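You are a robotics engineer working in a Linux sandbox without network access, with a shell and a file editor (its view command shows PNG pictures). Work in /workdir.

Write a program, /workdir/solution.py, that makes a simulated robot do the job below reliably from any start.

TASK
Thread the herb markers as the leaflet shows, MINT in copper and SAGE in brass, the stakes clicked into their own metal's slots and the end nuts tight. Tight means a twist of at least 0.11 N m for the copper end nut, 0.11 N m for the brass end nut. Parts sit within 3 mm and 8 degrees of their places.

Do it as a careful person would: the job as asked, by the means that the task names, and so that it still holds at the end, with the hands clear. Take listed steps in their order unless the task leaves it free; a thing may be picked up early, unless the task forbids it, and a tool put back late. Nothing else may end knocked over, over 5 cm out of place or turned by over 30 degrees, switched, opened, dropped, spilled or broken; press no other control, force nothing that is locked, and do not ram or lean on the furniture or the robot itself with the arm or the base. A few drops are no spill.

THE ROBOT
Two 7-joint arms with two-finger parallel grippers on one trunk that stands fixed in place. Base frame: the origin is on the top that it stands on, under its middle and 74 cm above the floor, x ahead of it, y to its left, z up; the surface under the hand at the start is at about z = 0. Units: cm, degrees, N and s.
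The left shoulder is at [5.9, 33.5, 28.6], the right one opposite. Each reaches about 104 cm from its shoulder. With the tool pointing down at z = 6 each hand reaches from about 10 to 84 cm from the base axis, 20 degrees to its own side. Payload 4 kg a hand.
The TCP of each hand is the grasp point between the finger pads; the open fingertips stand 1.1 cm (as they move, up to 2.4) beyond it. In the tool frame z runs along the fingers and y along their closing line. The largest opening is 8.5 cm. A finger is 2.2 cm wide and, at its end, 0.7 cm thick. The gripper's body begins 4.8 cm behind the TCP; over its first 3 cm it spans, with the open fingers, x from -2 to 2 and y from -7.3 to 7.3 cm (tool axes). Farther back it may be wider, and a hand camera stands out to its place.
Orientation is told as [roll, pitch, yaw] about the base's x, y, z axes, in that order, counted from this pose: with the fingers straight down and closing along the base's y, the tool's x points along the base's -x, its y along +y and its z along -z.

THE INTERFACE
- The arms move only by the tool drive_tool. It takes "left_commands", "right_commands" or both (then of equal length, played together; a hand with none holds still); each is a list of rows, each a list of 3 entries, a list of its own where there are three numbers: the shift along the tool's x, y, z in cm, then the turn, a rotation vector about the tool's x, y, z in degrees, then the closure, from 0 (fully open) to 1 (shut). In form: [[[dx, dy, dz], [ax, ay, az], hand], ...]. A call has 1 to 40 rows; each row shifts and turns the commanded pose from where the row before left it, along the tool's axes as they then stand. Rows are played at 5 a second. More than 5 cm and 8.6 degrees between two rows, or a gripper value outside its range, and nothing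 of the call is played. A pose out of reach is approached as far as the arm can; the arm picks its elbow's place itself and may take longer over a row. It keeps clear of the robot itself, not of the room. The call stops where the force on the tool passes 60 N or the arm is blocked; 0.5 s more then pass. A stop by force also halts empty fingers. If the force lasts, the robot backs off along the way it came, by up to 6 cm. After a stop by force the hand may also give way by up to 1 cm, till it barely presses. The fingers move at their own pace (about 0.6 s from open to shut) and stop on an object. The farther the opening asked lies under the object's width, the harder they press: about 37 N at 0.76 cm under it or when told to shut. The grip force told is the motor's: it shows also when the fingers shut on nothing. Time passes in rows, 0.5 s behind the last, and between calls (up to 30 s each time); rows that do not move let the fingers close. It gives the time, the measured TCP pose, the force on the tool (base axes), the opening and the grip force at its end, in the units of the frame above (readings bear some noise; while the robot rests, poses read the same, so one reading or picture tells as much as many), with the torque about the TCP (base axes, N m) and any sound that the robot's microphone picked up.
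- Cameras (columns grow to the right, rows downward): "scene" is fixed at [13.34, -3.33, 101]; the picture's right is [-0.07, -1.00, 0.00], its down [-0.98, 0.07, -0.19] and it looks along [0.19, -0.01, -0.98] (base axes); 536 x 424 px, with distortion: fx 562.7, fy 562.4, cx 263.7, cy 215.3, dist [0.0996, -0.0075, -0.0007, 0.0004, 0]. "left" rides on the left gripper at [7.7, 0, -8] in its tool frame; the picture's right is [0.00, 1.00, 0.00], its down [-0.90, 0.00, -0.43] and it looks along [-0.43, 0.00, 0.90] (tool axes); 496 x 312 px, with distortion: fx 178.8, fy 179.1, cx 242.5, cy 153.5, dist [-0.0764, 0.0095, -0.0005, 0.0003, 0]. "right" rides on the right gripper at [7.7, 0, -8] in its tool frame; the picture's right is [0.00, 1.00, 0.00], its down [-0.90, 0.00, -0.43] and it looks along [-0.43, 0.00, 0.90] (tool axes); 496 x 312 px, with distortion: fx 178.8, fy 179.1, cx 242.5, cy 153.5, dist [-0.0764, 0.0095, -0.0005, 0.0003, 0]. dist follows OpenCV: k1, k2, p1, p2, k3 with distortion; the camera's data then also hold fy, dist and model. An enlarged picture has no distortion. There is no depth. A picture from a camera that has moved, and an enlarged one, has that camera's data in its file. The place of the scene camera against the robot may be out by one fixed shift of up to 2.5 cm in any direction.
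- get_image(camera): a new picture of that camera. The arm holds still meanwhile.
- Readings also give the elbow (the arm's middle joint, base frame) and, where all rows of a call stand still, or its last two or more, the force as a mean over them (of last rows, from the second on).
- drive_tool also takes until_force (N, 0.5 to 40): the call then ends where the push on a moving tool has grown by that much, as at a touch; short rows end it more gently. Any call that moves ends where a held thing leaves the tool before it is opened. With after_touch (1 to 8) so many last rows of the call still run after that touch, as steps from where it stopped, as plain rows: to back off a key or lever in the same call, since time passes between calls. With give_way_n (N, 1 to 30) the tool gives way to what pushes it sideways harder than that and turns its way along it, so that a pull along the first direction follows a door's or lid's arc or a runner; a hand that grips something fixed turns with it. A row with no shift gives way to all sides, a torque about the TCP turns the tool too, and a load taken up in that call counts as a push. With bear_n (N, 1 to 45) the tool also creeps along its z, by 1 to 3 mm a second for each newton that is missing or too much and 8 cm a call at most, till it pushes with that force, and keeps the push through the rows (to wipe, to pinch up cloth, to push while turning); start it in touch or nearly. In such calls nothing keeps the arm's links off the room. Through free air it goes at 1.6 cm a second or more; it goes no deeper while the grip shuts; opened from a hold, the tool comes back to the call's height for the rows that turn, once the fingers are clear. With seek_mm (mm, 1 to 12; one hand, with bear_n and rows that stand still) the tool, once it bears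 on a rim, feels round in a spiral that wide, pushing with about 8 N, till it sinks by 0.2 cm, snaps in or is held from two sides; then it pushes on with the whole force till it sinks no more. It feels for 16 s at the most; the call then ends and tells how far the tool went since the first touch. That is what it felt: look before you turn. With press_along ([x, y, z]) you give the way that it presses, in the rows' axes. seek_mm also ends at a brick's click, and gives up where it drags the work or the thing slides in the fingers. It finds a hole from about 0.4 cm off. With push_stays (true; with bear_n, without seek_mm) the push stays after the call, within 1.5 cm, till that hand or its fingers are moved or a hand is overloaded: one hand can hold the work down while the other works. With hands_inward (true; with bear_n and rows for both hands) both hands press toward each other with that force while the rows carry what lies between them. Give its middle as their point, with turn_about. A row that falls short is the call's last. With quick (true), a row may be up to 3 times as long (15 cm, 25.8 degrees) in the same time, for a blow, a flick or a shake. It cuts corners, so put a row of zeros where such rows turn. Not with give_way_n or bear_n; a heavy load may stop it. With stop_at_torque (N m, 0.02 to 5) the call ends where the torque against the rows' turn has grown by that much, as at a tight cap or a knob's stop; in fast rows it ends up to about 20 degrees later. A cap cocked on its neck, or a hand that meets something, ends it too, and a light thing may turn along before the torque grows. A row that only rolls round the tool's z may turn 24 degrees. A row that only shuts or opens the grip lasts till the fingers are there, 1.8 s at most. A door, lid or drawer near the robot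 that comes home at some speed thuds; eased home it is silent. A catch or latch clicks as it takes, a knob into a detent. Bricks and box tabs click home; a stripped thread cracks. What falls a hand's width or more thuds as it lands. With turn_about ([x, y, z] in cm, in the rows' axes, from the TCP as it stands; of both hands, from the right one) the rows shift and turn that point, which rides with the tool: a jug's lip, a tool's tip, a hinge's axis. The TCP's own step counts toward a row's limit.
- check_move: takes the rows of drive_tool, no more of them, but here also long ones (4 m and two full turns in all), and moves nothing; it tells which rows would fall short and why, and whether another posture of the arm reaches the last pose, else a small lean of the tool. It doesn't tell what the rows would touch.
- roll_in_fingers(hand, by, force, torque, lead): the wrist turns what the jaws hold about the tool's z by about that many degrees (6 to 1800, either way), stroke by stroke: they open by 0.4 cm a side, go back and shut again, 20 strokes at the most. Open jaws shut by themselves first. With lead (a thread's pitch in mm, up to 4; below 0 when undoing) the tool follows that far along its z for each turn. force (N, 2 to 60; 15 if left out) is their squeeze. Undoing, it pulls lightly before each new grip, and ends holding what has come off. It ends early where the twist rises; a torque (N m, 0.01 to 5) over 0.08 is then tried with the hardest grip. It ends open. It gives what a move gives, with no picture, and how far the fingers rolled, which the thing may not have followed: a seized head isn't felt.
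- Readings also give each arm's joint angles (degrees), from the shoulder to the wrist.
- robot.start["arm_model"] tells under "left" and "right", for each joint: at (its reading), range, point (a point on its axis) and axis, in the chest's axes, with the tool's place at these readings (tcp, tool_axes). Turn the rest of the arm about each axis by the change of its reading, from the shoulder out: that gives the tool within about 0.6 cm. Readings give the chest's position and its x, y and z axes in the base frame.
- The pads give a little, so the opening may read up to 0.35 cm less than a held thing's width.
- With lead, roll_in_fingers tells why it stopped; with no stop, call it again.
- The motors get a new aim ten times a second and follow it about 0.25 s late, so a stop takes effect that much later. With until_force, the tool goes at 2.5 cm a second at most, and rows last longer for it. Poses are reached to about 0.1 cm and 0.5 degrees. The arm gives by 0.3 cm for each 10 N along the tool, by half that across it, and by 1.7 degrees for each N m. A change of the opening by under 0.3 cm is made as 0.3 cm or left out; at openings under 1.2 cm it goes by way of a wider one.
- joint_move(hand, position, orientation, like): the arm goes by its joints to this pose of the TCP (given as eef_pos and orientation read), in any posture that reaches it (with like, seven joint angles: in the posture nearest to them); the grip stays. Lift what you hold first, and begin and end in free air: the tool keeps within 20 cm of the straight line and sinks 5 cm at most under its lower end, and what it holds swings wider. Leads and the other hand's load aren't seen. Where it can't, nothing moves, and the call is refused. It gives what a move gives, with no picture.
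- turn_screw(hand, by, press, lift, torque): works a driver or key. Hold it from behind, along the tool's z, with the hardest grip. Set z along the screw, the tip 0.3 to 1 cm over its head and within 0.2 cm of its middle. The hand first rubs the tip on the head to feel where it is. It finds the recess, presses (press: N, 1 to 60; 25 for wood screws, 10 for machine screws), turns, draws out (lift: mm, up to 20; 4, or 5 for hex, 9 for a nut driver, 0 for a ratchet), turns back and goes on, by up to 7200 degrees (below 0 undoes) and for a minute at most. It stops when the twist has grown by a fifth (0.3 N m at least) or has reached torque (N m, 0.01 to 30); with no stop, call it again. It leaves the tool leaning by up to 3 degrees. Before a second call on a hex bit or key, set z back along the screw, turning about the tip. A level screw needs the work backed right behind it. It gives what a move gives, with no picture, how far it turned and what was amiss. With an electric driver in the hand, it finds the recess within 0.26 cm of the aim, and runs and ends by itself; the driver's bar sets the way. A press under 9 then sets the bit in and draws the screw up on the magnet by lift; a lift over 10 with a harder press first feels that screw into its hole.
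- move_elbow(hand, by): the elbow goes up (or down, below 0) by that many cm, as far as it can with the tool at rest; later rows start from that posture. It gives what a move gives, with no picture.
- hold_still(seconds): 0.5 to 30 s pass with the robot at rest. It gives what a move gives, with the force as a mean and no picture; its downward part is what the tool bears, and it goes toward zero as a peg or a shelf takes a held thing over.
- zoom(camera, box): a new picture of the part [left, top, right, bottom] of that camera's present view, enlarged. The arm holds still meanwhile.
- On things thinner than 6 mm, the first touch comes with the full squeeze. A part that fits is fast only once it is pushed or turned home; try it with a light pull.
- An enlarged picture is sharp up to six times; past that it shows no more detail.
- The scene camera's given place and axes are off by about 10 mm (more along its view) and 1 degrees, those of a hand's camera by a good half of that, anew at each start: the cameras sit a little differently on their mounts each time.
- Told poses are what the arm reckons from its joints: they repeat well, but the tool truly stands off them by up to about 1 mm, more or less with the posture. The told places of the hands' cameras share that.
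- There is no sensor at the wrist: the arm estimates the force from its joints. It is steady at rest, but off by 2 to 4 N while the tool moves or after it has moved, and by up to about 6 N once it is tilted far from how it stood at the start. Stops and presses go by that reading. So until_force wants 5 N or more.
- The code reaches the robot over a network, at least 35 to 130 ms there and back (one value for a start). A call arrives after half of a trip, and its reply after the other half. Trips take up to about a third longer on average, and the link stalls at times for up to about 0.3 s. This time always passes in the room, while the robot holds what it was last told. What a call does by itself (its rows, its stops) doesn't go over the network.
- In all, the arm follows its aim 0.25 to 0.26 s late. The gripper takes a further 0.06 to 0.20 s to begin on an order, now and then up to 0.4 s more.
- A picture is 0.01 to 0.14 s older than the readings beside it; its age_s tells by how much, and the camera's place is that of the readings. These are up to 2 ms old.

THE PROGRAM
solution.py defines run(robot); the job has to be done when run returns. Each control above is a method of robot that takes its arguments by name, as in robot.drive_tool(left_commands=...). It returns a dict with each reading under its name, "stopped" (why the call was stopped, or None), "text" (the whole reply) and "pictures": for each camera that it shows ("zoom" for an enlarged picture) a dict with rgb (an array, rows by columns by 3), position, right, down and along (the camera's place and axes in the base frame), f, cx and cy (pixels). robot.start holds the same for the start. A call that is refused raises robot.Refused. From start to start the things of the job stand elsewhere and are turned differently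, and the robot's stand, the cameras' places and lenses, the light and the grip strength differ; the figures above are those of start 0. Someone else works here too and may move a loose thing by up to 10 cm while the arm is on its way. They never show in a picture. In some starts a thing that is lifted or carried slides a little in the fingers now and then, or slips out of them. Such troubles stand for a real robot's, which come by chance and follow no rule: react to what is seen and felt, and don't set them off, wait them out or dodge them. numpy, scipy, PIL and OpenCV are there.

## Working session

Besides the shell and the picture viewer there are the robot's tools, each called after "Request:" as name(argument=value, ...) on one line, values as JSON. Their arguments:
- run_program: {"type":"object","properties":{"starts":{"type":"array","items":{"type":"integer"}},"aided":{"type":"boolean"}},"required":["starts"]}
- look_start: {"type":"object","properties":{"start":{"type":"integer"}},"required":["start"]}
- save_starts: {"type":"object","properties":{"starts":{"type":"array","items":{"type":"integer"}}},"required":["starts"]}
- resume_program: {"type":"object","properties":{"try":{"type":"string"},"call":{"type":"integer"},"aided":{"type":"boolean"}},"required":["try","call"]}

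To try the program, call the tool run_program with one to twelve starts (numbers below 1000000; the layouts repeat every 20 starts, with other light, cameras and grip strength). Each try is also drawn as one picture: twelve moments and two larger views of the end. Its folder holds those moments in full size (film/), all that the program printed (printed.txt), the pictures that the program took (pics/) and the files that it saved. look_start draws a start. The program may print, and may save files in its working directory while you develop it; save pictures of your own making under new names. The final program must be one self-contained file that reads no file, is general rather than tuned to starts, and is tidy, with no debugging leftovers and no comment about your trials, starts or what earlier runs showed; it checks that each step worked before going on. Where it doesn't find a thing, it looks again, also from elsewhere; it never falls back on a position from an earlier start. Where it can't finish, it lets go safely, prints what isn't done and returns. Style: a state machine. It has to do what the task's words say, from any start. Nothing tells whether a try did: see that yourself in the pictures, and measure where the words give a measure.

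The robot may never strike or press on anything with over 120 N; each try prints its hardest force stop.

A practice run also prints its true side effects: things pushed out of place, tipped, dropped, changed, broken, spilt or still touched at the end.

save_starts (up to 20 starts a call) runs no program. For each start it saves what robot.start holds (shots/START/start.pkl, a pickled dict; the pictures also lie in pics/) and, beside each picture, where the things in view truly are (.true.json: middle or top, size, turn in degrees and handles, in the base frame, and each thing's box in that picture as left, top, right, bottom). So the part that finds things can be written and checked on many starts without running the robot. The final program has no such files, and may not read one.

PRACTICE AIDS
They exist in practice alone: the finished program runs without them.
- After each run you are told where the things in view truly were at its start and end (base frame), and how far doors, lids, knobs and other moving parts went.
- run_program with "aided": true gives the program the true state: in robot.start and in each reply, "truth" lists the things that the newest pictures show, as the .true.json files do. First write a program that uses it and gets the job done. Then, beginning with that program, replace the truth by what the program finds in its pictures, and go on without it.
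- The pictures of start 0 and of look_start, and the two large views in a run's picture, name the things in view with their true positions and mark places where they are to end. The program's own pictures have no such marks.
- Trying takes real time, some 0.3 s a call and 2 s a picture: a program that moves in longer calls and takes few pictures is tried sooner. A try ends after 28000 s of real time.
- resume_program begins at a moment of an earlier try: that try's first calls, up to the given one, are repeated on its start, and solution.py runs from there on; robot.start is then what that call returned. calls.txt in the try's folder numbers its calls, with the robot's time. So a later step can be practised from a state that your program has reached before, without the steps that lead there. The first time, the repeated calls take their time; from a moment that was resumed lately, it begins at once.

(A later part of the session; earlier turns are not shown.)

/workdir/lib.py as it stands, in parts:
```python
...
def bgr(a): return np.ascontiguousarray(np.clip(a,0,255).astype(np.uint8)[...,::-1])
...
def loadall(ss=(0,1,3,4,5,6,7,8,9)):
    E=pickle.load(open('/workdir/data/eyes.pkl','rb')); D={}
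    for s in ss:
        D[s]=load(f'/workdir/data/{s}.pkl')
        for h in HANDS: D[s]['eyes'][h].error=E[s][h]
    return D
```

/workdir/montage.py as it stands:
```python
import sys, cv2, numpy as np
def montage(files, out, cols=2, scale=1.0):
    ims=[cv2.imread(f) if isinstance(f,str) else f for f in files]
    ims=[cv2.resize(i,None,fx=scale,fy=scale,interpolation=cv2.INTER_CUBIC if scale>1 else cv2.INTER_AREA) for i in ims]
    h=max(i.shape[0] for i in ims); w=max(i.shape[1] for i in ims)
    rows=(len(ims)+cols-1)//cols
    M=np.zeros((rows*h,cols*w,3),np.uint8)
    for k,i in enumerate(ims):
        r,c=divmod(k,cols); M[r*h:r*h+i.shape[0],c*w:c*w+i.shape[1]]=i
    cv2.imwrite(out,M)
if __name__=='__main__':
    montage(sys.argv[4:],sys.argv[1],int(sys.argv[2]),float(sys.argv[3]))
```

```bash
cd /workdir; cat dev/e_fit.py dev/f_rig.py
```

```text
# ---------------------------------------------------------------- fitting outlines to pictures

def crease(a, b, face, other=None, step=0.2):
    """Rows of point, direction and the two faces' normals along a straight edge."""
    a, b = np.array(a, float), np.array(b, float)
    count = max(int(np.linalg.norm(b - a) / step), 1)
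    points = a + np.outer((np.arange(count) + 0.7) / (count + 0.4), b - a)
    return np.hstack([points, np.tile([*unit(b - a), *face, *(face if other is None else other)], (count, 1))])


def rectangle(half_x, half_y, z=0.0, middle=(0, 0), step=0.2):
    corners = np.array([(1, 1, 0), (-1, 1, 0), (-1, -1, 0), (1, -1, 0)]) * (half_x, half_y, 0) + (*middle, z)
    return np.vstack([crease(corners[i - 1], corners[i], Z, step=step) for i in range(4)])


def ring(radius, z, face, other=None, count=20):
    """A round edge about the z axis; the faces' normals are given as outward and upward parts."""
    out = turn(Z, (np.arange(count) + 0.5) * 360 / count) @ X
    normals = [out * n[0] + Z * n[1] for n in (face, face if other is None else other)]
    return np.hstack([out * radius + Z * z, np.cross(Z, out), *normals])


def lathe(profile, count=28):
    """Points and normals of the smooth skin that a profile of radius and height sweeps about z, foot first."""
    profile = np.array(profile, float)
    slope = unit(np.gradient(profile, axis=0))
    out = (turn(Z, np.linspace(0, 360, count + 1)) @ X)[None]
    points = out * profile[:, None, :1] + Z * profile[:, None, 1:]
    return np.concatenate([points, out * slope[:, None, 1:] - Z * slope[:, None, :1]], axis=-1)


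class Shape:
    """The edges and smooth skins of a thing, and the blocks of it that may hide them."""

    def __init__(self, edges, skins=(), screens=()):
        self.edges, self.skins, self.screens = np.vstack(edges), skins, screens

    def outline(self, eye):
        """The points and directions of the lines that show from a place in the thing's own axes."""
        e = self.edges
        rays = unit(eye - e[:, :3])
        rows = [e[np.maximum((rays * e[:, 6:9]).sum(axis=1), (rays * e[:, 9:]).sum(axis=1)) > 0.12, :6]]
        for skin in self.skins:
            facing = ((eye - skin[..., :3]) * skin[..., 3:]).sum(axis=-1)
            for a, b in ((np.s_[:-1], np.s_[1:]), (np.s_[:, :-1], np.s_[:, 1:])):
                cross = facing[a] * facing[b] < 0
                share = (facing[a][cross] / (facing[a][cross] - facing[b][cross]))[:, None]
                limb = skin[a][cross] * (1 - share) + skin[b][cross] * share
                rows.append(np.hstack([limb[:, :3], unit(np.cross(limb[:, 3:], eye - limb[:, :3]))]))
        rows = np.vstack(rows)
        for screen in self.screens:
            rows = rows[~screen.hides(eye, rows[:, :3])]
        return rows[:, :3], rows[:, 3:]

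    def drawn(self, frame, view):
        """The outline's points that the view shows, with their pixels and their normals in the picture."""
        points, along = self.outline(carry(inverse(frame), view.place))
        shown = view.shows(carry(frame, points))
        points, along = points[shown], along[shown]
        at = view.project(carry(frame, points))
        tangents = unit(view.project(carry(frame, points + 0.01 * along)) - at)
        return points, at, tangents[:, ::-1] * (1, -1)


BINS = 12


def edge_maps(view):
    """For each direction, how clearly an edge crosses it at each pixel, from 0 to 1."""
    image = cv2.GaussianBlur(view.rgb, (0, 0), 0.7)
    dx, dy = (cv2.Sobel(image, cv2.CV_32F, *order) / 8 for order in ((1, 0), (0, 1)))
    xx, yy, xy = (dx * dx).sum(axis=2), (dy * dy).sum(axis=2), (dx * dy).sum(axis=2)
    total = xx + yy + 1e-6
    faint = 2.5 * np.sqrt(np.median(total)) + 0.04 * cv2.GaussianBlur(image.max(axis=2), (0, 0), 3) + 0.5
    seen = ndimage.binary_erosion(view.seen, iterations=2)
    clear = total / (total + faint ** 2) * seen
    angles = np.arange(BINS) * np.pi / BINS
    return np.stack([clear * (((c * c * xx + 2 * c * s * xy + s * s * yy) / total) ** 3 - 0.25)
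                     for c, s in zip(np.cos(angles), np.sin(angles))]).astype(np.float32) / 0.75


def slide(shape, frame, view, maps, reach):
    """Scores for the outline shifted by up to so many columns and rows each way."""
    _, at, normals = shape.drawn(frame, view)
    bins = np.round(np.arctan2(normals[:, 1], normals[:, 0]) * BINS / np.pi).astype(int) % BINS
    width, height = 2 * reach[0] + 1, 2 * reach[1] + 1
    scores = np.zeros((height, width), np.float32)
    for (u, v), k in zip(np.round(at).astype(int), bins):
        scores += maps[k, v:v + height, u:u + width]
    return scores / max(len(at), 1)


def padded(maps, reach):
    return np.pad(maps, ((0, 0), (reach[1], reach[1]), (reach[0], reach[0])))


def search_plane(shape, view, low, high, height, yaws, cm_per_pixel=0.2, most=1, apart=3.0):
    """The likeliest level poses of a flat outline in a patch of a plane, best first."""
    above = from_above(view, low, high, height, cm_per_pixel)
    reach = above.size // 2
    maps = padded(edge_maps(above), reach)
    middle = np.array([*(np.asarray(high) - reach[::-1] * cm_per_pixel), height])
    scores = np.stack([slide(shape, pose(turn(Z, yaw), middle), above, maps, reach) for yaw in yaws])
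    best, found = scores.max(axis=0), []
    for _ in range(most):
        v, u = np.unravel_index(best.argmax(), best.shape)
        place = middle - np.array([v - reach[1], u - reach[0], 0]) * cm_per_pixel
        found.append(pose(turn(Z, yaws[scores[:, v, u].argmax()]), place))
        cv2.circle(best, (int(u), int(v)), int(apart / cm_per_pixel), -1, -1)
    return found


def search_near(shape, views, point, rotations, reach, size=1.7, most=4, cm_per_pixel=0.06):
    """The likeliest poses of a small thing near a point, best first; each view may shift it by itself."""
    steps = np.array([1, 1]) * int(reach / cm_per_pixel)
    totals, rays = np.zeros(len(rotations)), []
    for view in views:
        small = shrunk(view, point, size + reach, cm_per_pixel)
        maps = padded(edge_maps(small), steps)
        scores = np.stack([slide(shape, pose(rotation, point), small, maps, steps) for rotation in rotations])
        flat = scores.reshape(len(rotations), -1)
        totals += flat.max(axis=1)
        v, u = np.unravel_index(flat.argmax(axis=1), scores.shape[1:])
        across = (np.column_stack([u, v]) - steps) * cm_per_pixel
        rays.append(point - view.place + across @ small.frame[:3, :2].T)
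    places = [view.place for view in views]
    return [pose(rotations[k], meeting_point(places, [ray[k] for ray in rays], point))
            for k in np.argsort(-totals)[:most]]


def edges_near(shape, frame, view, reach):
    """For each outline point, the edge in the picture within so many pixels across it."""
    points, at, normals = shape.drawn(frame, view)
    if not len(points):
        return points, normals, np.zeros(0), np.zeros(0), np.zeros(0)
    steps = np.arange(-np.ceil(reach) - 2, np.ceil(reach) + 2.1, 0.5)
    lines = at[:, None] + steps[:, None] * normals[:, None]
    beside = (normals[:, ::-1] * (1, -1))[:, None] * np.clip(0.035 * view.scale(frame[:3, 3]), 1, 3)
    profile = sum(sample(view.smooth, lines + k * beside) for k in (-1, -0.5, 0, 0.5, 1)) / 5
    slope, steps = np.linalg.norm(profile[:, 4:] - profile[:, :-4], axis=-1) / 2, steps[2:-2]
    peaks = (slope[:, 1:-1] >= slope[:, :-2]) & (slope[:, 1:-1] > slope[:, 2:])
    faint = 1.5 + 0.02 * profile.max(axis=-1).mean(axis=1)
    merit = peaks * np.sqrt(slope[:, 1:-1]) * np.exp(-(steps[1:-1] / reach) ** 2)
    rows, k = np.arange(len(points)), merit.argmax(axis=1) + 1
    before, top, after = slope[rows, k - 1], slope[rows, k], slope[rows, k + 1]
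    offsets = steps[k] + 0.25 * (before - after) / np.minimum(before - 2 * top + after, -1e-6)
    clear = top ** 2 / (top ** 2 + faint ** 2) * peaks.any(axis=1)
    return points, normals, (at * normals).sum(axis=1) + offsets, clear, offsets


def fit(shape, frame, views, freedom, reaches=(0.15, 0.1, 0.06, 0.04), axes=None, eye=None):
    """Moves a pose till the outline lies on the edges in all views, looking ever less far (in cm) for them.

    Freedom is how far it may be off along and about the axes (its own if none are given).
    With an eye, that camera's error is found as well. Gives the pose and the share of the outline that fits.
    """
    pivot = pose(frame[:3, :3] if axes is None else axes, frame[:3, 3])
    own, first_error = inverse(pivot) @ frame, np.eye(4) if eye is None else eye.error
    spread = np.concatenate([freedom, [0.8, 0.8, 0.8, 1, 1, 1] if eye else []])
    spread = spread * np.resize([1, 1, 1] + [np.pi / 180] * 3, len(spread))
    state = np.zeros(len(spread))

    def placed(values):
        if eye:
            eye.error = first_error @ nudge(values[6:])
        return pivot @ nudge(values[:6]) @ own

    for reach in reaches:
        pixels = [max(reach * view.scale(frame[:3, 3]), 2.0) for view in views]
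        found = [edges_near(shape, placed(state), view, px) for view, px in zip(views, pixels)]
        trust = np.concatenate([f[3] * min(1.0, 40 / max(len(f[3]), 1)) for f in found])
        widths = np.concatenate([np.full(len(f[3]), px / 3) for f, px in zip(found, pixels)])

        def misses(values):
            at = placed(values)
            return np.concatenate([(v.project(carry(at, f[0])) * f[1]).sum(axis=1) - f[2] for v, f in zip(views, found)])

        slopes = np.column_stack([(misses(state + 1e-4 * e) - misses(state)) / 1e-4 for e in np.eye(len(state))])
        for _ in range(4):
            miss = misses(state)
            weighted = slopes.T * trust / (1 + (miss / widths) ** 2) ** 2 / widths ** 2
            state = state - np.linalg.solve(weighted @ slopes + np.diag(spread ** -2.0),
                                            weighted @ miss + state / spread ** 2)
    frame = placed(state)
    return frame, float(np.mean([agreement(shape, frame, view) for view in views]))


def agreement(shape, frame, view, within=0.025):
    """The share of the outline that has an edge on it."""
    pixels = max(within * view.scale(frame[:3, 3]), 1.0)
    clear, offsets = edges_near(shape, frame, view, 2.5 * pixels)[3:]
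    return float((clear * np.exp(-(offsets / pixels) ** 2 / 2)).sum() / max(len(clear), 8))


# ---------------------------------------------------------------- moving and looking

class Setback(Exception):
    """A step did not work; it may be tried again."""


SWIVELS = np.arange(-50.0, 81.0, 10.0)
NO_LOAD = np.zeros((0, 4))


class Rig:
    """The robot with its last readings, the poses it was told to hold and the things around it."""

    def __init__(self, robot):
        self.robot, self.state = robot, robot.start
        chest = pose(np.array(self.state["chest axes"]).T, self.state["chest position"])
        self.arms = {h: Arm(self.state["arm_model"][h], chest) for h in HANDS}
        self.eyes = {h: Eye() for h in HANDS}
        self.aims = {h: self.tool(h) for h in HANDS}
        self.closures = dict.fromkeys(HANDS, 0.0)
        self.loads = dict.fromkeys(HANDS, NO_LOAD)
        self.lenses = {h: self.view(h, self.state["pictures"][h]) for h in HANDS}
        self.mounts = {h: inverse(self.tool(h)) @ self.lenses[h].told for h in HANDS}
        self.things = {"table": [TABLE]}

    def call(self, name, **arguments):
        try:
            self.state = {**self.state, **getattr(self.robot, name)(**arguments)}
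        except self.robot.Refused as refusal:
            raise Setback(f"{name} was refused: {refusal}") from refusal
        return self.state

    def tool(self, hand):
        turned = Rotation.from_euler("xyz", self.state[f"{hand}_orientation"], degrees=True)
        return pose(turned.as_matrix() @ DOWN, self.state[f"{hand}_eef_pos"])

    def joints(self, hand):
        return np.array(self.state[f"{hand}_joint angles"], float)

    def gap(self, hand):
        return float(self.state[f"{hand}_finger_gap"])

    def force(self, hand):
        return np.array(self.state[f"{hand}_wrist_force"], float)

    # --- what is in the way

    def robot_blocks(self, hand):
        """The trunk, both arms' feet and the other arm."""
        other = HANDS[1 - HANDS.index(hand)]
        arm, tool = self.arms[other], self.tool(other)
        elbow, wrist, _ = (a[0] for a in arm.forward(self.joints(other)))
        feet = [Block.capsule(a.shoulder * (1, 1, 0), a.shoulder, 5.5) for a in self.arms.values()]
        return TRUNK + feet + [Block.capsule(arm.shoulder, elbow, 6), Block.capsule(elbow, wrist, 6),
                               Block.capsule(wrist, carry(tool, (2, 0, -7)), 9)]

    def blocks(self, but=()):
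        return [block for name, blocks in self.things.items() if name not in but for block in blocks]

    def hand_room(self, hand, tools, gap=None, but=(), load=None):
        """The least clearance of the hand and its load at each of the tool poses."""
        balls = hand_balls(self.gap(hand) if gap is None else gap)
        balls = place_balls(tools, np.vstack([balls, self.loads[hand] if load is None else load]))
        return np.minimum(clearance(balls, self.blocks(but)), clearance(balls, self.robot_blocks(hand)) - 1.0)

    def arm_room(self, hand, joints):
        return clearance(arm_balls(self.arms[hand], joints), self.blocks() + self.robot_blocks(hand))

    def posture(self, hand, tools):
        """The best joint angles for the first of the poses that serve for all of them, and their cost."""
        arm = self.arms[hand]
        options = np.stack([arm.postures(tool, SWIVELS) for tool in tools])
        slack = arm.slack(options).min(axis=0)
        room = self.arm_room(hand, options.reshape(-1, 7)).reshape(len(tools), -1).min(axis=0)
        jumps = np.abs(options - options[0]).max(axis=(0, 2))
        lift, twist = options[..., 1].min(axis=0), options[..., 5].min(axis=0)
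        fit = (slack >= (10, 6, 10, 2.5, 10, 5, 10)).all(axis=1) & (room > 1) & (jumps < 100) & (twist > 12)
        cost = (np.maximum(1 - slack / (30, 20, 30, 10, 30, 20, 40), 0) ** 2).sum(axis=1) * 3
        cost += ((SWIVELS - 25) / 50) ** 2 + np.maximum(1 - room / 6, 0)
        cost += np.maximum(1 - lift / 15, 0) + np.maximum(1 - twist / 35, 0)
        cost += np.abs(options[0] - self.joints(hand)).max(axis=1) / 300
        best = int(np.argmin(np.where(fit, cost, np.inf)))
        return (options[0, best], float(cost[best])) if fit[best] else (None, np.inf)

    # --- moves

    def settle(self, hand, aim):
        """Keeps the commanded pose unless the tool has ended elsewhere."""
        tool = self.tool(hand)
        near = np.linalg.norm(tool[:3, 3] - aim[:3, 3]) < 0.1 and turn_between(tool, aim) < 0.45
        self.aims[hand] = aim if near else tool

    def drive(self, hand, rows, **options):
        self.call("drive_tool", **{f"{hand}_commands": rows}, **options)

    def rest_rows(self, hand, count):
        return [[[0.0] * 3, [0.0] * 3, self.closures[hand]]] * count

    def glide(self, hand, goal, step=2.5, **options):
        """A straight move; tells whether it got there."""
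        start = self.aims[hand]
        shift = goal[:3, 3] - start[:3, 3]
        twist = Rotation.from_matrix(start[:3, :3].T @ goal[:3, :3]).as_rotvec()
        count = int(np.clip(np.ceil(max(np.linalg.norm(shift) / step, np.degrees(np.linalg.norm(twist)) / 6)), 1, 40))
        axes = start[:3, :3] @ Rotation.from_rotvec(np.outer(np.arange(count) / count, twist)).as_matrix()
        self.drive(hand, [[(shift @ a / count).tolist(), np.degrees(twist / count).tolist(), self.closures[hand]]
                          for a in axes], **options)
        self.settle(hand, goal)
        tool = self.tool(hand)
        return not self.state["stopped"] and np.linalg.norm(tool[:3, 3] - goal[:3, 3]) < 0.4

    def go(self, hand, goal, step=2.5):
        """A straight move through free air."""
        if not self.glide(hand, goal, step) and (self.state["stopped"] or not self.glide(hand, goal, step)):
            raise Setback(f"the {hand} hand did not get to its goal ({self.state['stopped'] or 'out of reach'})")

    def grip(self, hand, gap):
        self.closures[hand] = float(np.clip(1 - gap / OPEN, 0, 1))
        self.drive(hand, self.rest_rows(hand, 1))
        return self.gap(hand)

    def path_is_free(self, hand, start, end):
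        """Whether the arm can turn its joints evenly from one posture to another."""
        path = np.linspace(start, end, 8 + int(np.abs(end - start).max() / 2))
        tools = self.arms[hand].forward(path)[2]
        room = np.minimum(self.hand_room(hand, tools), self.arm_room(hand, path))
        places = tools[:, :3, 3]
        from_ends = np.minimum(np.linalg.norm(places - places[0], axis=1) + 2 * room[0],
                               np.linalg.norm(places - places[-1], axis=1) + 2 * room[-1])
        stray = np.linalg.norm(places - np.linspace(places[0], places[-1], len(path)), axis=1).max()
        sag = min(places[0, 2], places[-1, 2]) - places[:, 2].min()
        return bool((room >= np.minimum(from_ends / 2 - 0.3, 2.5)).all() and stray < 17 and sag < 4)

    def route(self, hand, goal, posture):
        """Postures to pass through, ending with the given one."""
        start, here = self.joints(hand), self.tool(hand)
        if self.path_is_free(hand, start, posture):
            return [posture]
        arm, stops = self.arms[hand], []
        middle = arm.forward((start + posture) / 2)[2][0]
        for height, frame in itertools.product((22, 30, 38), (goal, here, middle)):
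            raised = shifted(frame, Z * max(height - frame[2, 3], 3))
            stops.append(self.posture(hand, [raised])[0])
        for yaw in (0, 90, -90, 180):
            stops.append(self.posture(hand, [pose(downward(yaw), (32, 17 * arm.side, 34))])[0])
        stops = [stop for stop in stops if stop is not None]
        firsts = [stop for stop in stops if self.path_is_free(hand, start, stop)]
        lasts = [stop for stop in stops if self.path_is_free(hand, stop, posture)]
        pairs = sorted(itertools.product(firsts, lasts), key=lambda pair: 20 * (pair[0] is not pair[1]) + sum(
            np.abs(a - b).max() for a, b in zip((start, *pair), (*pair, posture))))
        for first, last in pairs:
            if first is last:
                return [first, posture]
            if self.path_is_free(hand, first, last):
                return [first, last, posture]
        raise Setback(f"there is no free way for the {hand} arm")

    def joint_move(self, hand, goal, posture):
        angles = Rotation.from_matrix(goal[:3, :3] @ DOWN).as_euler("xyz", degrees=True)
        self.call("joint_move", hand=hand, position=goal[:3, 3].tolist(), orientation=angles.tolist(),
                  like=posture.tolist())
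        self.settle(hand, goal)
        if self.state["stopped"]:
            raise Setback(f"the {hand} arm was stopped: {self.state['stopped']}")

    def travel(self, hand, goal, posture=None):
        """Takes the tool to a pose, round whatever is in the way."""
        posture = self.posture(hand, [goal])[0] if posture is None else posture
        if posture is None:
            raise Setback(f"the {hand} arm cannot reach its goal")
        for stop in self.route(hand, goal, posture)[:-1]:
            self.joint_move(hand, self.arms[hand].forward(stop)[2][0], stop)
        self.joint_move(hand, goal, posture)

    def park(self, hand):
        goal = pose(downward(0), (32, 36 * self.arms[hand].side, 36))
        if np.linalg.norm(self.tool(hand)[:3, 3] - goal[:3, 3]) > 3:
            self.travel(hand, goal)

    # --- pictures

    def view(self, hand, picture):
        tool = self.tool(hand)
        return View(picture, self.eyes[hand], tool, [s.moved(tool) for s in hand_screens(self.gap(hand))])

    def look(self, hand, points, spare=0.0):
        """An enlarged picture that takes in the points with so many cm to spare."""
        lens, points = self.lenses[hand], np.atleast_2d(points)
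        local = carry(inverse(self.tool(hand) @ self.mounts[hand] @ lens.eye.error), points)
        at = np.clip(lens.pixels(local), 0, lens.size)
        extent = np.ptp(at, axis=0) + 2 * spare * lens.focal[0] / max(np.linalg.norm(local, axis=1).min(), 1.0)
        size = lens.size * np.clip((extent / lens.size).max(), 1 / 6, 1)
        corner = np.clip((at.min(axis=0) + at.max(axis=0) - size) / 2, 0, lens.size - size)
        box = [int(round(v)) for v in (*corner, *(corner + size))]
        return self.view(hand, self.call("zoom", camera=hand, box=box)["pictures"]["zoom"])

    @staticmethod
    def viewpoint(target, distance, yaw, lean=0.0, aside=0.0):
        """The tool pose from which the camera sees a target clear of the fingers."""
        rotation = downward(yaw, lean)
        return pose(rotation, np.asarray(target) - rotation @ (CAMERA + distance * unit((-0.2, 0, 1)) + aside * Y))
```

```bash
cd /workdir; cat lib.py t1.py t2.py dev/x2.py; ls start0/pics shots/0 shots/0/pics; cat runs/007_start0/calls.txt | head -20
```

```text
# offline helpers (dev only)
import glob, pickle, os
for f in sorted(glob.glob('/workdir/dev/[a-w]_*.py')): exec(compile(open(f).read(),f,'exec'))
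from montage import montage
np.set_printoptions(precision=2,suppress=True,linewidth=170)
def bgr(a): return np.ascontiguousarray(np.clip(a,0,255).astype(np.uint8)[...,::-1])
def ortho(v,x0,x1,y0,y1,z=0,res=.25):
    xs=np.arange(x1,x0,-res); ys=np.arange(y1,y0,-res); P=grid(xs,ys,[z]).reshape(len(xs),len(ys),3)
    im=bgr(v.colours(P,v.rgb)); at=v.project(P); loc=carry(inverse(v.frame),P)
    im[~((at>=0)&(at<v.size)).all(-1)|(loc[...,2]<.35*np.linalg.norm(loc,axis=-1))]=0
    for x in range(int(np.ceil(x0/10))*10,int(x1),10): cv2.line(im,(0,int((x1-x)/res)),(8,int((x1-x)/res)),(0,0,255)); cv2.putText(im,str(x),(8,int((x1-x)/res)+3),0,.35,(0,0,255))
    for y in range(int(np.ceil(y0/10))*10,int(y1),10): cv2.line(im,(int((y1-y)/res),im.shape[0]-1),(int((y1-y)/res),im.shape[0]-30),(0,0,255)); cv2.putText(im,str(y),(int((y1-y)/res)+1,im.shape[0]-3),0,.35,(0,0,255))
    return im
def load(path):
    d=pickle.load(open(path,'rb')); eyes={h:Eye() for h in HANDS}; d['eyes']=eyes; d['views']={}
    for l in d['log']:
        v=View(l['pic'],eyes[l['hand']],l['tool'],[s.moved(l['tool']) for s in hand_screens(l['gap'])]); v.hand=l['hand']; v.tag=l['tag']; v.gap=l['gap']
        d['views'].setdefault(l['tag'],[]).append(v)
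    return d
def overlay(v,shape,frame,col=(0,255,0),im=None,k=1):
    if im is None: im=cv2.resize(bgr(v.rgb),None,fx=k,fy=k,interpolation=cv2.INTER_CUBIC)
    _,at,n=shape.drawn(frame,v)
    for p in at: cv2.circle(im,tuple(np.round(((p+.5)*k-.5)*16).astype(int)),14,col,-1,cv2.LINE_AA,4)
    return im
def crop(v,im,P,half,k=1,out=200):
    c=(v.project(np.array(P))+.5)*k-.5; h=half*v.scale(P)*k; s=out/(2*h)
    return cv2.warpAffine(im,np.array([[s,0,out/2-c[0]*s],[0,s,out/2-c[1]*s]]),(out,out),flags=cv2.INTER_AREA)
def dims(make,p0,items,iters=3,reach=.06,names=None):
    """items: (frame, views, freedom, eye). alternates pose fits with a joint linear step on the dimensions."""
    p=np.array(p0,float)
    for it in range(iters):
        S=make(p); H=np.eye(len(p))*10; g=np.zeros(len(p)); q=[]
        for item in items:
            fr,views,free,eye=item
            fr,a=fit(S,fr,views,free,(reach,reach*.7),eye=eye); item[0]=fr; q.append(a); Js=[];rs=[];ws=[]
            for v in views:
                px=max(reach*v.scale(fr[:3,3]),2); pts,n,t,c,off=edges_near(S,fr,v,px)
                if len(pts)<5: continue
                f=lambda P,F=fr:(v.project(carry(F,P))*n).sum(1); base=f(pts); cols=[]; e=carry(inverse(fr),v.place); P0=S.outline(e)[0]
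                idx=[np.argmin(np.linalg.norm(P0-x,axis=1)) for x in pts]
                for k in range(len(p)):
                    P1=make(p+1e-5*np.eye(len(p))[k]).outline(e)[0]
                    cols.append((f(P1[idx])-base)/1e-5 if len(P1)==len(P0) else base*0)
                cols+=[(f(pts,fr@nudge(1e-5*e6))-base)/1e-5 for e6 in np.eye(6)]
                if eye:
                    e0=eye.error
                    for e6 in np.eye(6): eye.error=e0@nudge(1e-5*e6); cols.append((f(pts)-base)/1e-5)
                    eye.error=e0
                Js.append(np.column_stack(cols)); rs.append(off); ws.append(c/(1+(off/(px/2))**2)**2)
            J=np.vstack(Js); r=np.concatenate(rs); w=np.concatenate(ws); A=(J.T*w)@J; b=(J.T*w)@r; n_=len(p)
            sp=np.array(list(free)+([.8,.8,.8,1,1,1] if eye else []))*np.resize([1,1,1]+[np.pi/180]*3,J.shape[1]-n_)
            Bi=np.linalg.inv(A[n_:,n_:]+np.diag(sp**-2.)); H+=A[:n_,:n_]-A[:n_,n_:]@Bi@A[n_:,:n_]; g+=b[:n_]-A[:n_,n_:]@Bi@b[n_:]
        p=p+np.linalg.solve(H,g); print(np.array2string(p,precision=3),'agree',np.round(np.mean(q),2),np.round(np.min(q),2))
    return p
def loadall(ss=(0,1,3,4,5,6,7,8,9)):
    E=pickle.load(open('/workdir/data/eyes.pkl','rb')); D={}
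    for s in ss:
        D[s]=load(f'/workdir/data/{s}.pkl')
        for h in HANDS: D[s]['eyes'][h].error=E[s][h]
    return D
from lib import *
import time
def make(p):
    E=[rectangle(p[0],p[1],step=.53)]
    for s in (1,-1): E+=[rectangle(p[2],p[3],middle=(s*p[4],0),step=.23),rectangle(p[5],p[6],middle=(s*p[4],0),step=.23)]
    return Shape(E)
p=[7.985,3.18,1.977,1.576,4.5,.77,.2]; S=make(p); items=[]; ims=[]; D={}
for s in (0,1,3,4,5,6,7,8,9):
    D[s]=d=load(f'data/{s}.pkl'); t=d['truth']['threading jig']
    F=search_plane(S,d['views']['middle'][0],(10,-25),(52,25),7.4,np.arange(0,180,3.))[0]
    for h in HANDS:
        vs=[v for v in d['views']['jig'] if v.hand==h]; eye=d['eyes'][h]
        loc=[]
        for v in vs:
            G=search_plane(S,v,F[:2,3]-11,F[:2,3]+11,7.4,heading(F[:3,0])+np.arange(-3,3.1,1.5),.12)[0]
            G,a=fit(S,G,[v],(1,1,1,2,2,3),(.3,.2,.1,.05)); loc.append(inverse(v.frame)@G)
        from scipy.optimize import least_squares
        C=grid((-7,7),(-3,3),[0.])
        def res(x): return np.concatenate([(carry(v.told@nudge(x[:6])@L,C)-carry(F@pose(turn(Z,x[9]),x[6:9]),C)).ravel() for v,L in zip(vs,loc)]+[x[3:6]*5])
        x=least_squares(res,np.zeros(10)).x; eye.error=nudge(x[:6]); G=F@pose(turn(Z,x[9]),x[6:9])
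        items.append([G,vs,(1,1,1,.01,.01,2),eye])
for it in items: it[0]=fit(S,it[0],it[1],it[2],(.12,.08,.06),eye=it[3])[0]
k=0
for s,d in D.items():
    for h in HANDS:
        G,vs,_,eye=items[k]; k+=1; t=d['truth']['threading jig']
        each=np.array([fit(S,G,[v],(1,1,1,.01,.01,2),(.08,.05))[0][:3,3]-G[:3,3] for v in vs])
        print(s,h,G[:3,3],round(heading(G[:3,0]),1),t['centre'],t['yaw'],'eye',eye.error[:3,3],np.degrees(Rotation.from_matrix(eye.error[:3,:3]).as_rotvec()),'sd',np.array2string(each.std(0),precision=3))
pickle.dump({s:{h:d['eyes'][h].error for h in HANDS} for s,d in D.items()},open('data/eyes.pkl','wb'))

E=np.array([[*d['eyes'][h].error[:3,3],*np.degrees(Rotation.from_matrix(d['eyes'][h].error[:3,:3]).as_rotvec())] for d in D.values() for h in HANDS]); print(E.mean(0),E.std(0))
print(np.mean([it[0][2,3] for it in items]))
ims=[]
for s in (0,4,5,6,7,8,9):
    d=D[s]
    for k,vs in d['views'].items():
        if 'glass' in k or 'nut' in k: ims.append(crop(vs[0],bgr(vs[0].rgb),np.array(d['truth'][k]['centre']),1.6,out=150))
montage(ims,'v/m.png',8,1)
from lib import *
import time,sys
D=loadall()
def cube(p):
    E=[]
    for a,b in itertools.combinations(np.vstack([np.eye(3),-np.eye(3)]),2):
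        if a@b==0: t=np.cross(a,b)*.8; E.append(crease((a+b)*p[0]-t,(a+b)*p[0]+t,a,b,.22))
    return Shape(E+[ring(p[1],s*p[2],(0,s),count=12) for s in (1,-1)])
def glass(p):
    z=np.linspace(-1,1,7); prof=np.c_[p[0]-(p[0]-p[1])*z**2,z*p[2]]
    return Shape([r for s in (1,-1) for r in (ring(p[1],s*p[2],(0,s),(.8,.6*s),24),ring(p[3],s*p[2],(0,s),count=14))],[lathe(prof)])
def nut(p):
    a=np.radians(np.linspace(3,88,8)); dome=np.c_[p[3]*np.cos(a),p[4]+(p[1]-p[4])*np.sin(a)]
    return Shape([ring(p[0],-p[1],(0,-1),(1,0),24),ring(p[0],p[2],(0,1),(0,1),16)],[lathe([(p[0],z) for z in np.linspace(-p[1],p[2],7)]),lathe(dome)],[Block.between((-.55,-.55,-.8),(.55,.55,.55))])
def axes(n,rng=180):
    return [swing(Z,Z)]+[swing(Z,turn(Z,y)@turn(Y,t)@Z) for t in n for y in np.arange(0,360,360/max(6,round(24*np.sin(np.radians(t)))))]
def cuberots():
    R=[turn(Z,y) for y in np.arange(0,90,7.5)]+[turn(Z,y)@turn(Y,90) for y in np.arange(0,180,7.5)]
    R+=[turn(turn(Z,a)@X,27)@turn(Z,y) for a in np.arange(0,360,22.5) for y in np.arange(0,90,15)]
    return R
for name,make,p,R in (('letter',cube,[.89,.34,.9],cuberots()),('glass',glass,[.9,.63,.6,.32],axes((15,30,45,90))),('nut',nut,[.84,.9,.2,.8,.15],axes((15,30,90)))):
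    S=make(p); items=[]; t0=time.time(); ims=[]; info=[]
    for s,d in D.items():
        for k,vs in d['views'].items():
            if name not in k: continue
            t=d['truth'][k]; c=np.array(t['centre'])
            fs=[fit(S,F,vs,(.3,.3,.3,15,15,15)) for F in search_near(S,vs,c+np.array([.3,-.3,.2]),R,1.0)]
            F,a=max(fs,key=lambda f:f[1]); items.append([F,vs,(.3,.3,.3,10,10,10),None]); info.append((s,k,t))
    print(name,len(items),(time.time()-t0)/len(items))
    p=dims(make,p,items[::2 if name=='letter' else 1],4,.06); S=make(p); errs=[]
    for (F,vs,_,_),(s,k,t) in zip(items,info):
        F,a=fit(S,F,vs,(.3,.3,.3,10,10,10)); tilt=angle_between(F[:3,2],Z); e=F[:3,3]-t['centre']; errs.append([*e,tilt-t['tilt'],a])
        if np.abs(e).max()>.2 or abs(tilt-t['tilt'])>4 or a<.6: print('  ',s,k,e,round(tilt),t['tilt'],round(a,2))
        if name!='letter' and s in (4,5,7): ims.append(crop(vs[0],overlay(vs[0],S,F,k=3),F[:3,3],1.3,3,220))
    print(np.mean(errs,0),np.std(errs,0))
    if ims: cv2.imwrite(f'v/{name}.png',np.hstack(ims[:6]))
montage(['v/glass.png','v/nut.png'],'v/m.png',1)

import pickle, time
np.set_printoptions(precision=2,suppress=True,linewidth=170)
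def run(robot):
    rig=Rig(robot); log=[]; truth={}
    def note():
        for t in rig.state.get('truth',[]):
            key=t['name'] if 'glass' not in t['name'] else 'glass%d_%d'%(round(t['centre'][0]),round(t['centre'][1]))
            truth[key]=t
    def look(tag,h,pts,spare):
        rig.look(h,pts,spare); note(); log.append(dict(tag=tag,hand=h,pic=rig.state['pictures']['zoom'],tool=rig.tool(h),gap=rig.gap(h),joints=rig.joints(h)))
    note(); t0=time.time()
    gx=[t for k,t in truth.items() if 'stake' in k][0]['centre'][0]
    rig.things['leaflet']=[Block.capsule((gx+27,-40,0),(gx+27,40,0),12),Block.between((gx+28,-90,0),(gx+60,90,28))]
    rig.things['wall']=[Block.between((-50,55,0),(100,90,150))]
    rig.things['work']=[Block.between((10,-15,0),(50,15,7.4))]
    for h in HANDS:
        s=rig.arms[h].side
        c=np.array([30,23*s,0]); rig.travel(h,rig.viewpoint(c,45,0,11)); look('survey',h,c+grid((-21,21),(-30,30),[0]),0)
        rig.park(h)
    for h in HANDS:
        s=rig.arms[h].side
        if h=='left':
            c=np.array([31,0,4]); rig.travel(h,rig.viewpoint(c,41,0,11)); look('middle',h,c+grid((-20,20),(-30,30),[0]),0)
        jig=truth['threading jig']; J=pose(turn(Z,jig['yaw']),jig['centre']+np.array([0,0,3.7]))
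        for yaw,lean in ((-30,0),(-120,0),(-210,0),(-270,0),(-180,25),(-90,-20),(0,25)):
            T=rig.viewpoint(J[:3,3],20,yaw-(30 if h=='right' else 0),lean)
            try:
                if rig.hand_room(h,T)[0]<2: raise Setback('room')
                rig.travel(h,T)
            except Setback as e: print(h,yaw,lean,e); continue
            look('jig',h,carry(J,grid((-8,8),(-3.2,3.2),[0])),.7)
        for k,t in list(truth.items()):
            c=np.array(t['centre'])
            if c[1]*s<0 or not any(w in k for w in ('bead','glass','nut','stake')) or 'board' in k or 'grey' in k: continue
            best=None
            for yaw,lean in itertools.product(range(-180,180,45),(0,15,30,-15)):
                Ts=[rig.viewpoint(c,22,yaw,lean,a) for a in (-5,5)]
                if rig.hand_room(h,Ts).min()<2: continue
                q,cost=rig.posture(h,Ts); cost+=abs(lean)/30
                if q is not None and (best is None or cost<best[0]): best=(cost,q,Ts,yaw,lean)
            try:
                rig.travel(h,best[2][0],best[1]); pts=c+np.outer((-8.3,8.3) if 'stake' in k else (0,),X)
                look(k,h,pts,1.5); rig.go(h,best[2][1]); look(k,h,pts,1.5)
            except Setback as e: print(k,e)
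        rig.park(h)
    print('real',time.time()-t0)
    pickle.dump(dict(log=log,truth=truth,start=robot.start),open('log.pkl','wb'))
shots/0:
pics
start.pkl

shots/0/pics:
000_left.json
000_left.png
000_left.true.json
000_right.json
000_right.png
000_right.true.json
000_scene.json
000_scene.png
000_scene.true.json

start0/pics:
000_left.json
000_left.png
000_right.json
000_right.png
000_scene.json
000_scene.png
1 1.7 s joint_move
2 1.8 s zoom
3 4.5 s joint_move
4 6.4 s joint_move
5 7.9 s joint_move
6 7.9 s zoom
7 10.6 s joint_move
8 12.0 s joint_move
9 15.1 s joint_move
10 18.5 s joint_move
11 18.6 s zoom
12 20.7 s joint_move
13 20.7 s zoom
14 35.0 s joint_move
15 35.1 s zoom
16 40.1 s joint_move
17 40.2 s zoom
18 44.2 s joint_move
19 44.3 s zoom
20 51.8 s joint_move
```

View /workdir/start0/pics/000_scene.png

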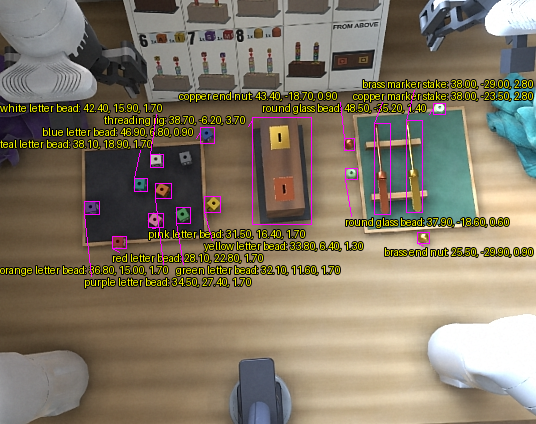

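```bash
cd /workdir; cat > t3.py <<'E'
from lib import *
D=loadall()
for k,t in D[0]['truth'].items(): print(k,t)
ims=[]
for s in (0,4,7):
    for k,vs in D[s]['views'].items():
        if 'stake' in k: ims.append(bgr(vs[0].rgb))
montage(ims,'v/m.png',2,1.5)
for s,d in D.items():
    print(s,[(k[:6],t['centre'],t['yaw']) for k,t in d['truth'].items() if 'stake' in k or 'jig' in k])
E
python3 t3.py; cat montage.py
```

```text
threading jig {'name': 'threading jig', 'centre': [38.7, -6.2, 3.7], 'size': [17.6, 9.0, 7.4], 'yaw': 1.0, 'tilt': 0, 'foot_top_z': [0.0, 7.4]}
glass48_-35 {'name': 'round glass bead', 'centre': [48.5, -35.2, 1.4], 'size': [1.8, 1.8, 1.2], 'yaw': 125.0, 'tilt': 0, 'foot_top_z': [0.8, 2.0]}
teal letter bead {'name': 'teal letter bead', 'centre': [38.1, 18.9, 1.7], 'size': [1.8, 1.8, 1.8], 'yaw': 172.0, 'tilt': 0, 'foot_top_z': [0.8, 2.6]}
pink letter bead {'name': 'pink letter bead', 'centre': [31.5, 16.4, 1.7], 'size': [1.8, 1.8, 1.8], 'yaw': 53.0, 'tilt': 0, 'foot_top_z': [0.8, 2.6]}
yellow letter bead {'name': 'yellow letter bead', 'centre': [33.8, 6.4, 1.3], 'size': [1.8, 1.8, 1.8], 'yaw': 43.0, 'tilt': 22, 'foot_top_z': [0.0, 2.6]}
red letter bead {'name': 'red letter bead', 'centre': [28.1, 22.8, 1.7], 'size': [1.8, 1.8, 1.8], 'yaw': 85.0, 'tilt': 0, 'foot_top_z': [0.8, 2.6]}
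glass38_-19 {'name': 'round glass bead', 'centre': [37.9, -18.6, 0.6], 'size': [1.8, 1.8, 1.2], 'yaw': -98.0, 'tilt': 0, 'foot_top_z': [0.0, 1.2]}
blue letter bead {'name': 'blue letter bead', 'centre': [46.9, 6.8, 0.9], 'size': [1.8, 1.8, 1.8], 'yaw': 118.0, 'tilt': 0, 'foot_top_z': [0.0, 1.8]}
green letter bead {'name': 'green letter bead', 'centre': [32.1, 11.6, 1.7], 'size': [1.8, 1.8, 1.8], 'yaw': -154.0, 'tilt': 0, 'foot_top_z': [0.8, 2.6]}
orange letter bead {'name': 'orange letter bead', 'centre': [36.8, 15.0, 1.7], 'size': [1.8, 1.8, 1.8], 'yaw': -122.0, 'tilt': 0, 'foot_top_z': [0.8, 2.6]}
purple letter bead {'name': 'purple letter bead', 'centre': [34.5, 27.4, 1.7], 'size': [1.8, 1.8, 1.8], 'yaw': 97.0, 'tilt': 0, 'foot_top_z': [0.8, 2.6]}
copper marker stake {'name': 'copper marker stake', 'centre': [38.0, -23.5, 2.8], 'size': [1.8, 1.8, 16.6], 'yaw': -90.0, 'tilt': 90, 'foot_top_z': [1.9, 3.7]}
copper end nut {'name': 'copper end nut', 'centre': [43.4, -18.7, 0.9], 'size': [1.7, 1.7, 1.8], 'yaw': -30.0, 'tilt': 0, 'foot_top_z': [0.0, 1.8]}
brass marker stake {'name': 'brass marker stake', 'centre': [38.0, -29.0, 2.8], 'size': [1.8, 1.8, 16.6], 'yaw': -90.0, 'tilt': 90, 'foot_top_z': [1.9, 3.7]}
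brass end nut {'name': 'brass end nut', 'centre': [25.5, -29.9, 0.9], 'size': [1.7, 1.7, 1.8], 'yaw': 120.0, 'tilt': 0, 'foot_top_z': [0.0, 1.8]}
white letter bead {'name': 'white letter bead', 'centre': [42.4, 15.9, 1.7], 'size': [1.8, 1.8, 1.8], 'yaw': -87.0, 'tilt': 0, 'foot_top_z': [0.8, 2.6]}
green bead board {'name': 'green bead board', 'centre': [37.9, -30.0, 1.3], 'size': [20.0, 22.0, 2.7], 'yaw': -90.0, 'tilt': 0, 'foot_top_z': [0.0, 2.7]}
grey letter bead {'name': 'grey letter bead', 'centre': [42.4, 10.7, 1.7], 'size': [1.8, 1.8, 1.8], 'yaw': -80.0, 'tilt': 0, 'foot_top_z': [0.8, 2.6]}
leaflet {'name': 'leaflet', 'centre': [63.3, -3.9, 13.3], 'size': [42.0, 19.3, 26.5], 'yaw': -91.0, 'tilt': 0, 'foot_top_z': [0.0, 26.5]}
black bead board {'name': 'black bead board', 'centre': [36.9, 18.5, 0.4], 'size': [22.0, 18.0, 0.8], 'yaw': -90.0, 'tilt': 0, 'foot_top_z': [0.0, 0.8]}
teal t-shirt {'name': 'teal t-shirt', 'centre': [43.0, -53.7, 3.2], 'corners': [[33.1, -60.7, 0.4], [37.9, -63.8, 0.4], [54.8, -48.9, 0.8], [47.4, -43.8, 0.2]], 'top_z': 11.1, 'own_corners': [[43.5, -61.6, 0.1], [42.6, -54.4, 0.1], [52.8, -48.7, 0.1], [35.3, -59.2, 0.1]], 'lies_open': 0.2, 'neck': [45.2, -45.3, 0.5]}
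0 [('thread', [38.7, -6.2, 3.7], 1.0), ('copper', [38.0, -23.5, 2.8], -90.0), ('brass ', [38.0, -29.0, 2.8], -90.0)]
1 [('thread', [27.6, -6.2, 3.7], 82.0), ('copper', [28.0, -23.5, 2.8], -90.0), ('brass ', [28.0, -29.0, 2.8], -90.0)]
3 [('thread', [30.3, 0.3, 3.7], 54.0), ('copper', [33.0, -18.5, 2.8], -90.0), ('brass ', [33.0, -24.0, 2.8], -90.0)]
4 [('thread', [29.8, -10.8, 3.7], 164.0), ('copper', [28.3, -25.2, 2.8], -90.0), ('brass ', [28.3, -30.7, 2.8], -90.0)]
5 [('thread', [25.1, -1.9, 3.7], -52.0), ('copper', [28.0, -18.5, 2.8], -90.0), ('brass ', [28.0, -24.0, 2.8], -90.0)]
6 [('thread', [35.1, -7.4, 3.7], -97.0), ('copper', [33.0, -23.5, 2.8], -90.0), ('brass ', [33.0, -29.0, 2.8], -90.0)]
7 [('thread', [39.2, 0.6, 3.7], -156.0), ('copper', [38.6, -19.4, 2.8], -90.0), ('brass ', [38.6, -24.9, 2.8], -90.0)]
8 [('thread', [29.5, 7.5, 3.7], -14.0), ('copper', [28.0, -13.5, 2.8], -90.0), ('brass ', [28.0, -19.0, 2.8], -90.0)]
9 [('thread', [28.9, -2.1, 3.7], -19.0), ('copper', [28.0, -23.5, 2.8], -90.0), ('brass ', [28.0, -29.0, 2.8], -90.0)]
import sys, cv2, numpy as np
def montage(files, out, cols=2, scale=1.0):
    ims=[cv2.imread(f) if isinstance(f,str) else f for f in files]
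    ims=[cv2.resize(i,None,fx=scale,fy=scale,interpolation=cv2.INTER_CUBIC if scale>1 else cv2.INTER_AREA) for i in ims]
    h=max(i.shape[0] for i in ims); w=max(i.shape[1] for i in ims)
    rows=(len(ims)+cols-1)//cols
    M=np.zeros((rows*h,cols*w,3),np.uint8)
    for k,i in enumerate(ims):
        r,c=divmod(k,cols); M[r*h:r*h+i.shape[0],c*w:c*w+i.shape[1]]=i
    cv2.imwrite(out,M)
if __name__=='__main__':
    montage(sys.argv[4:],sys.argv[1],int(sys.argv[2]),float(sys.argv[3]))
```

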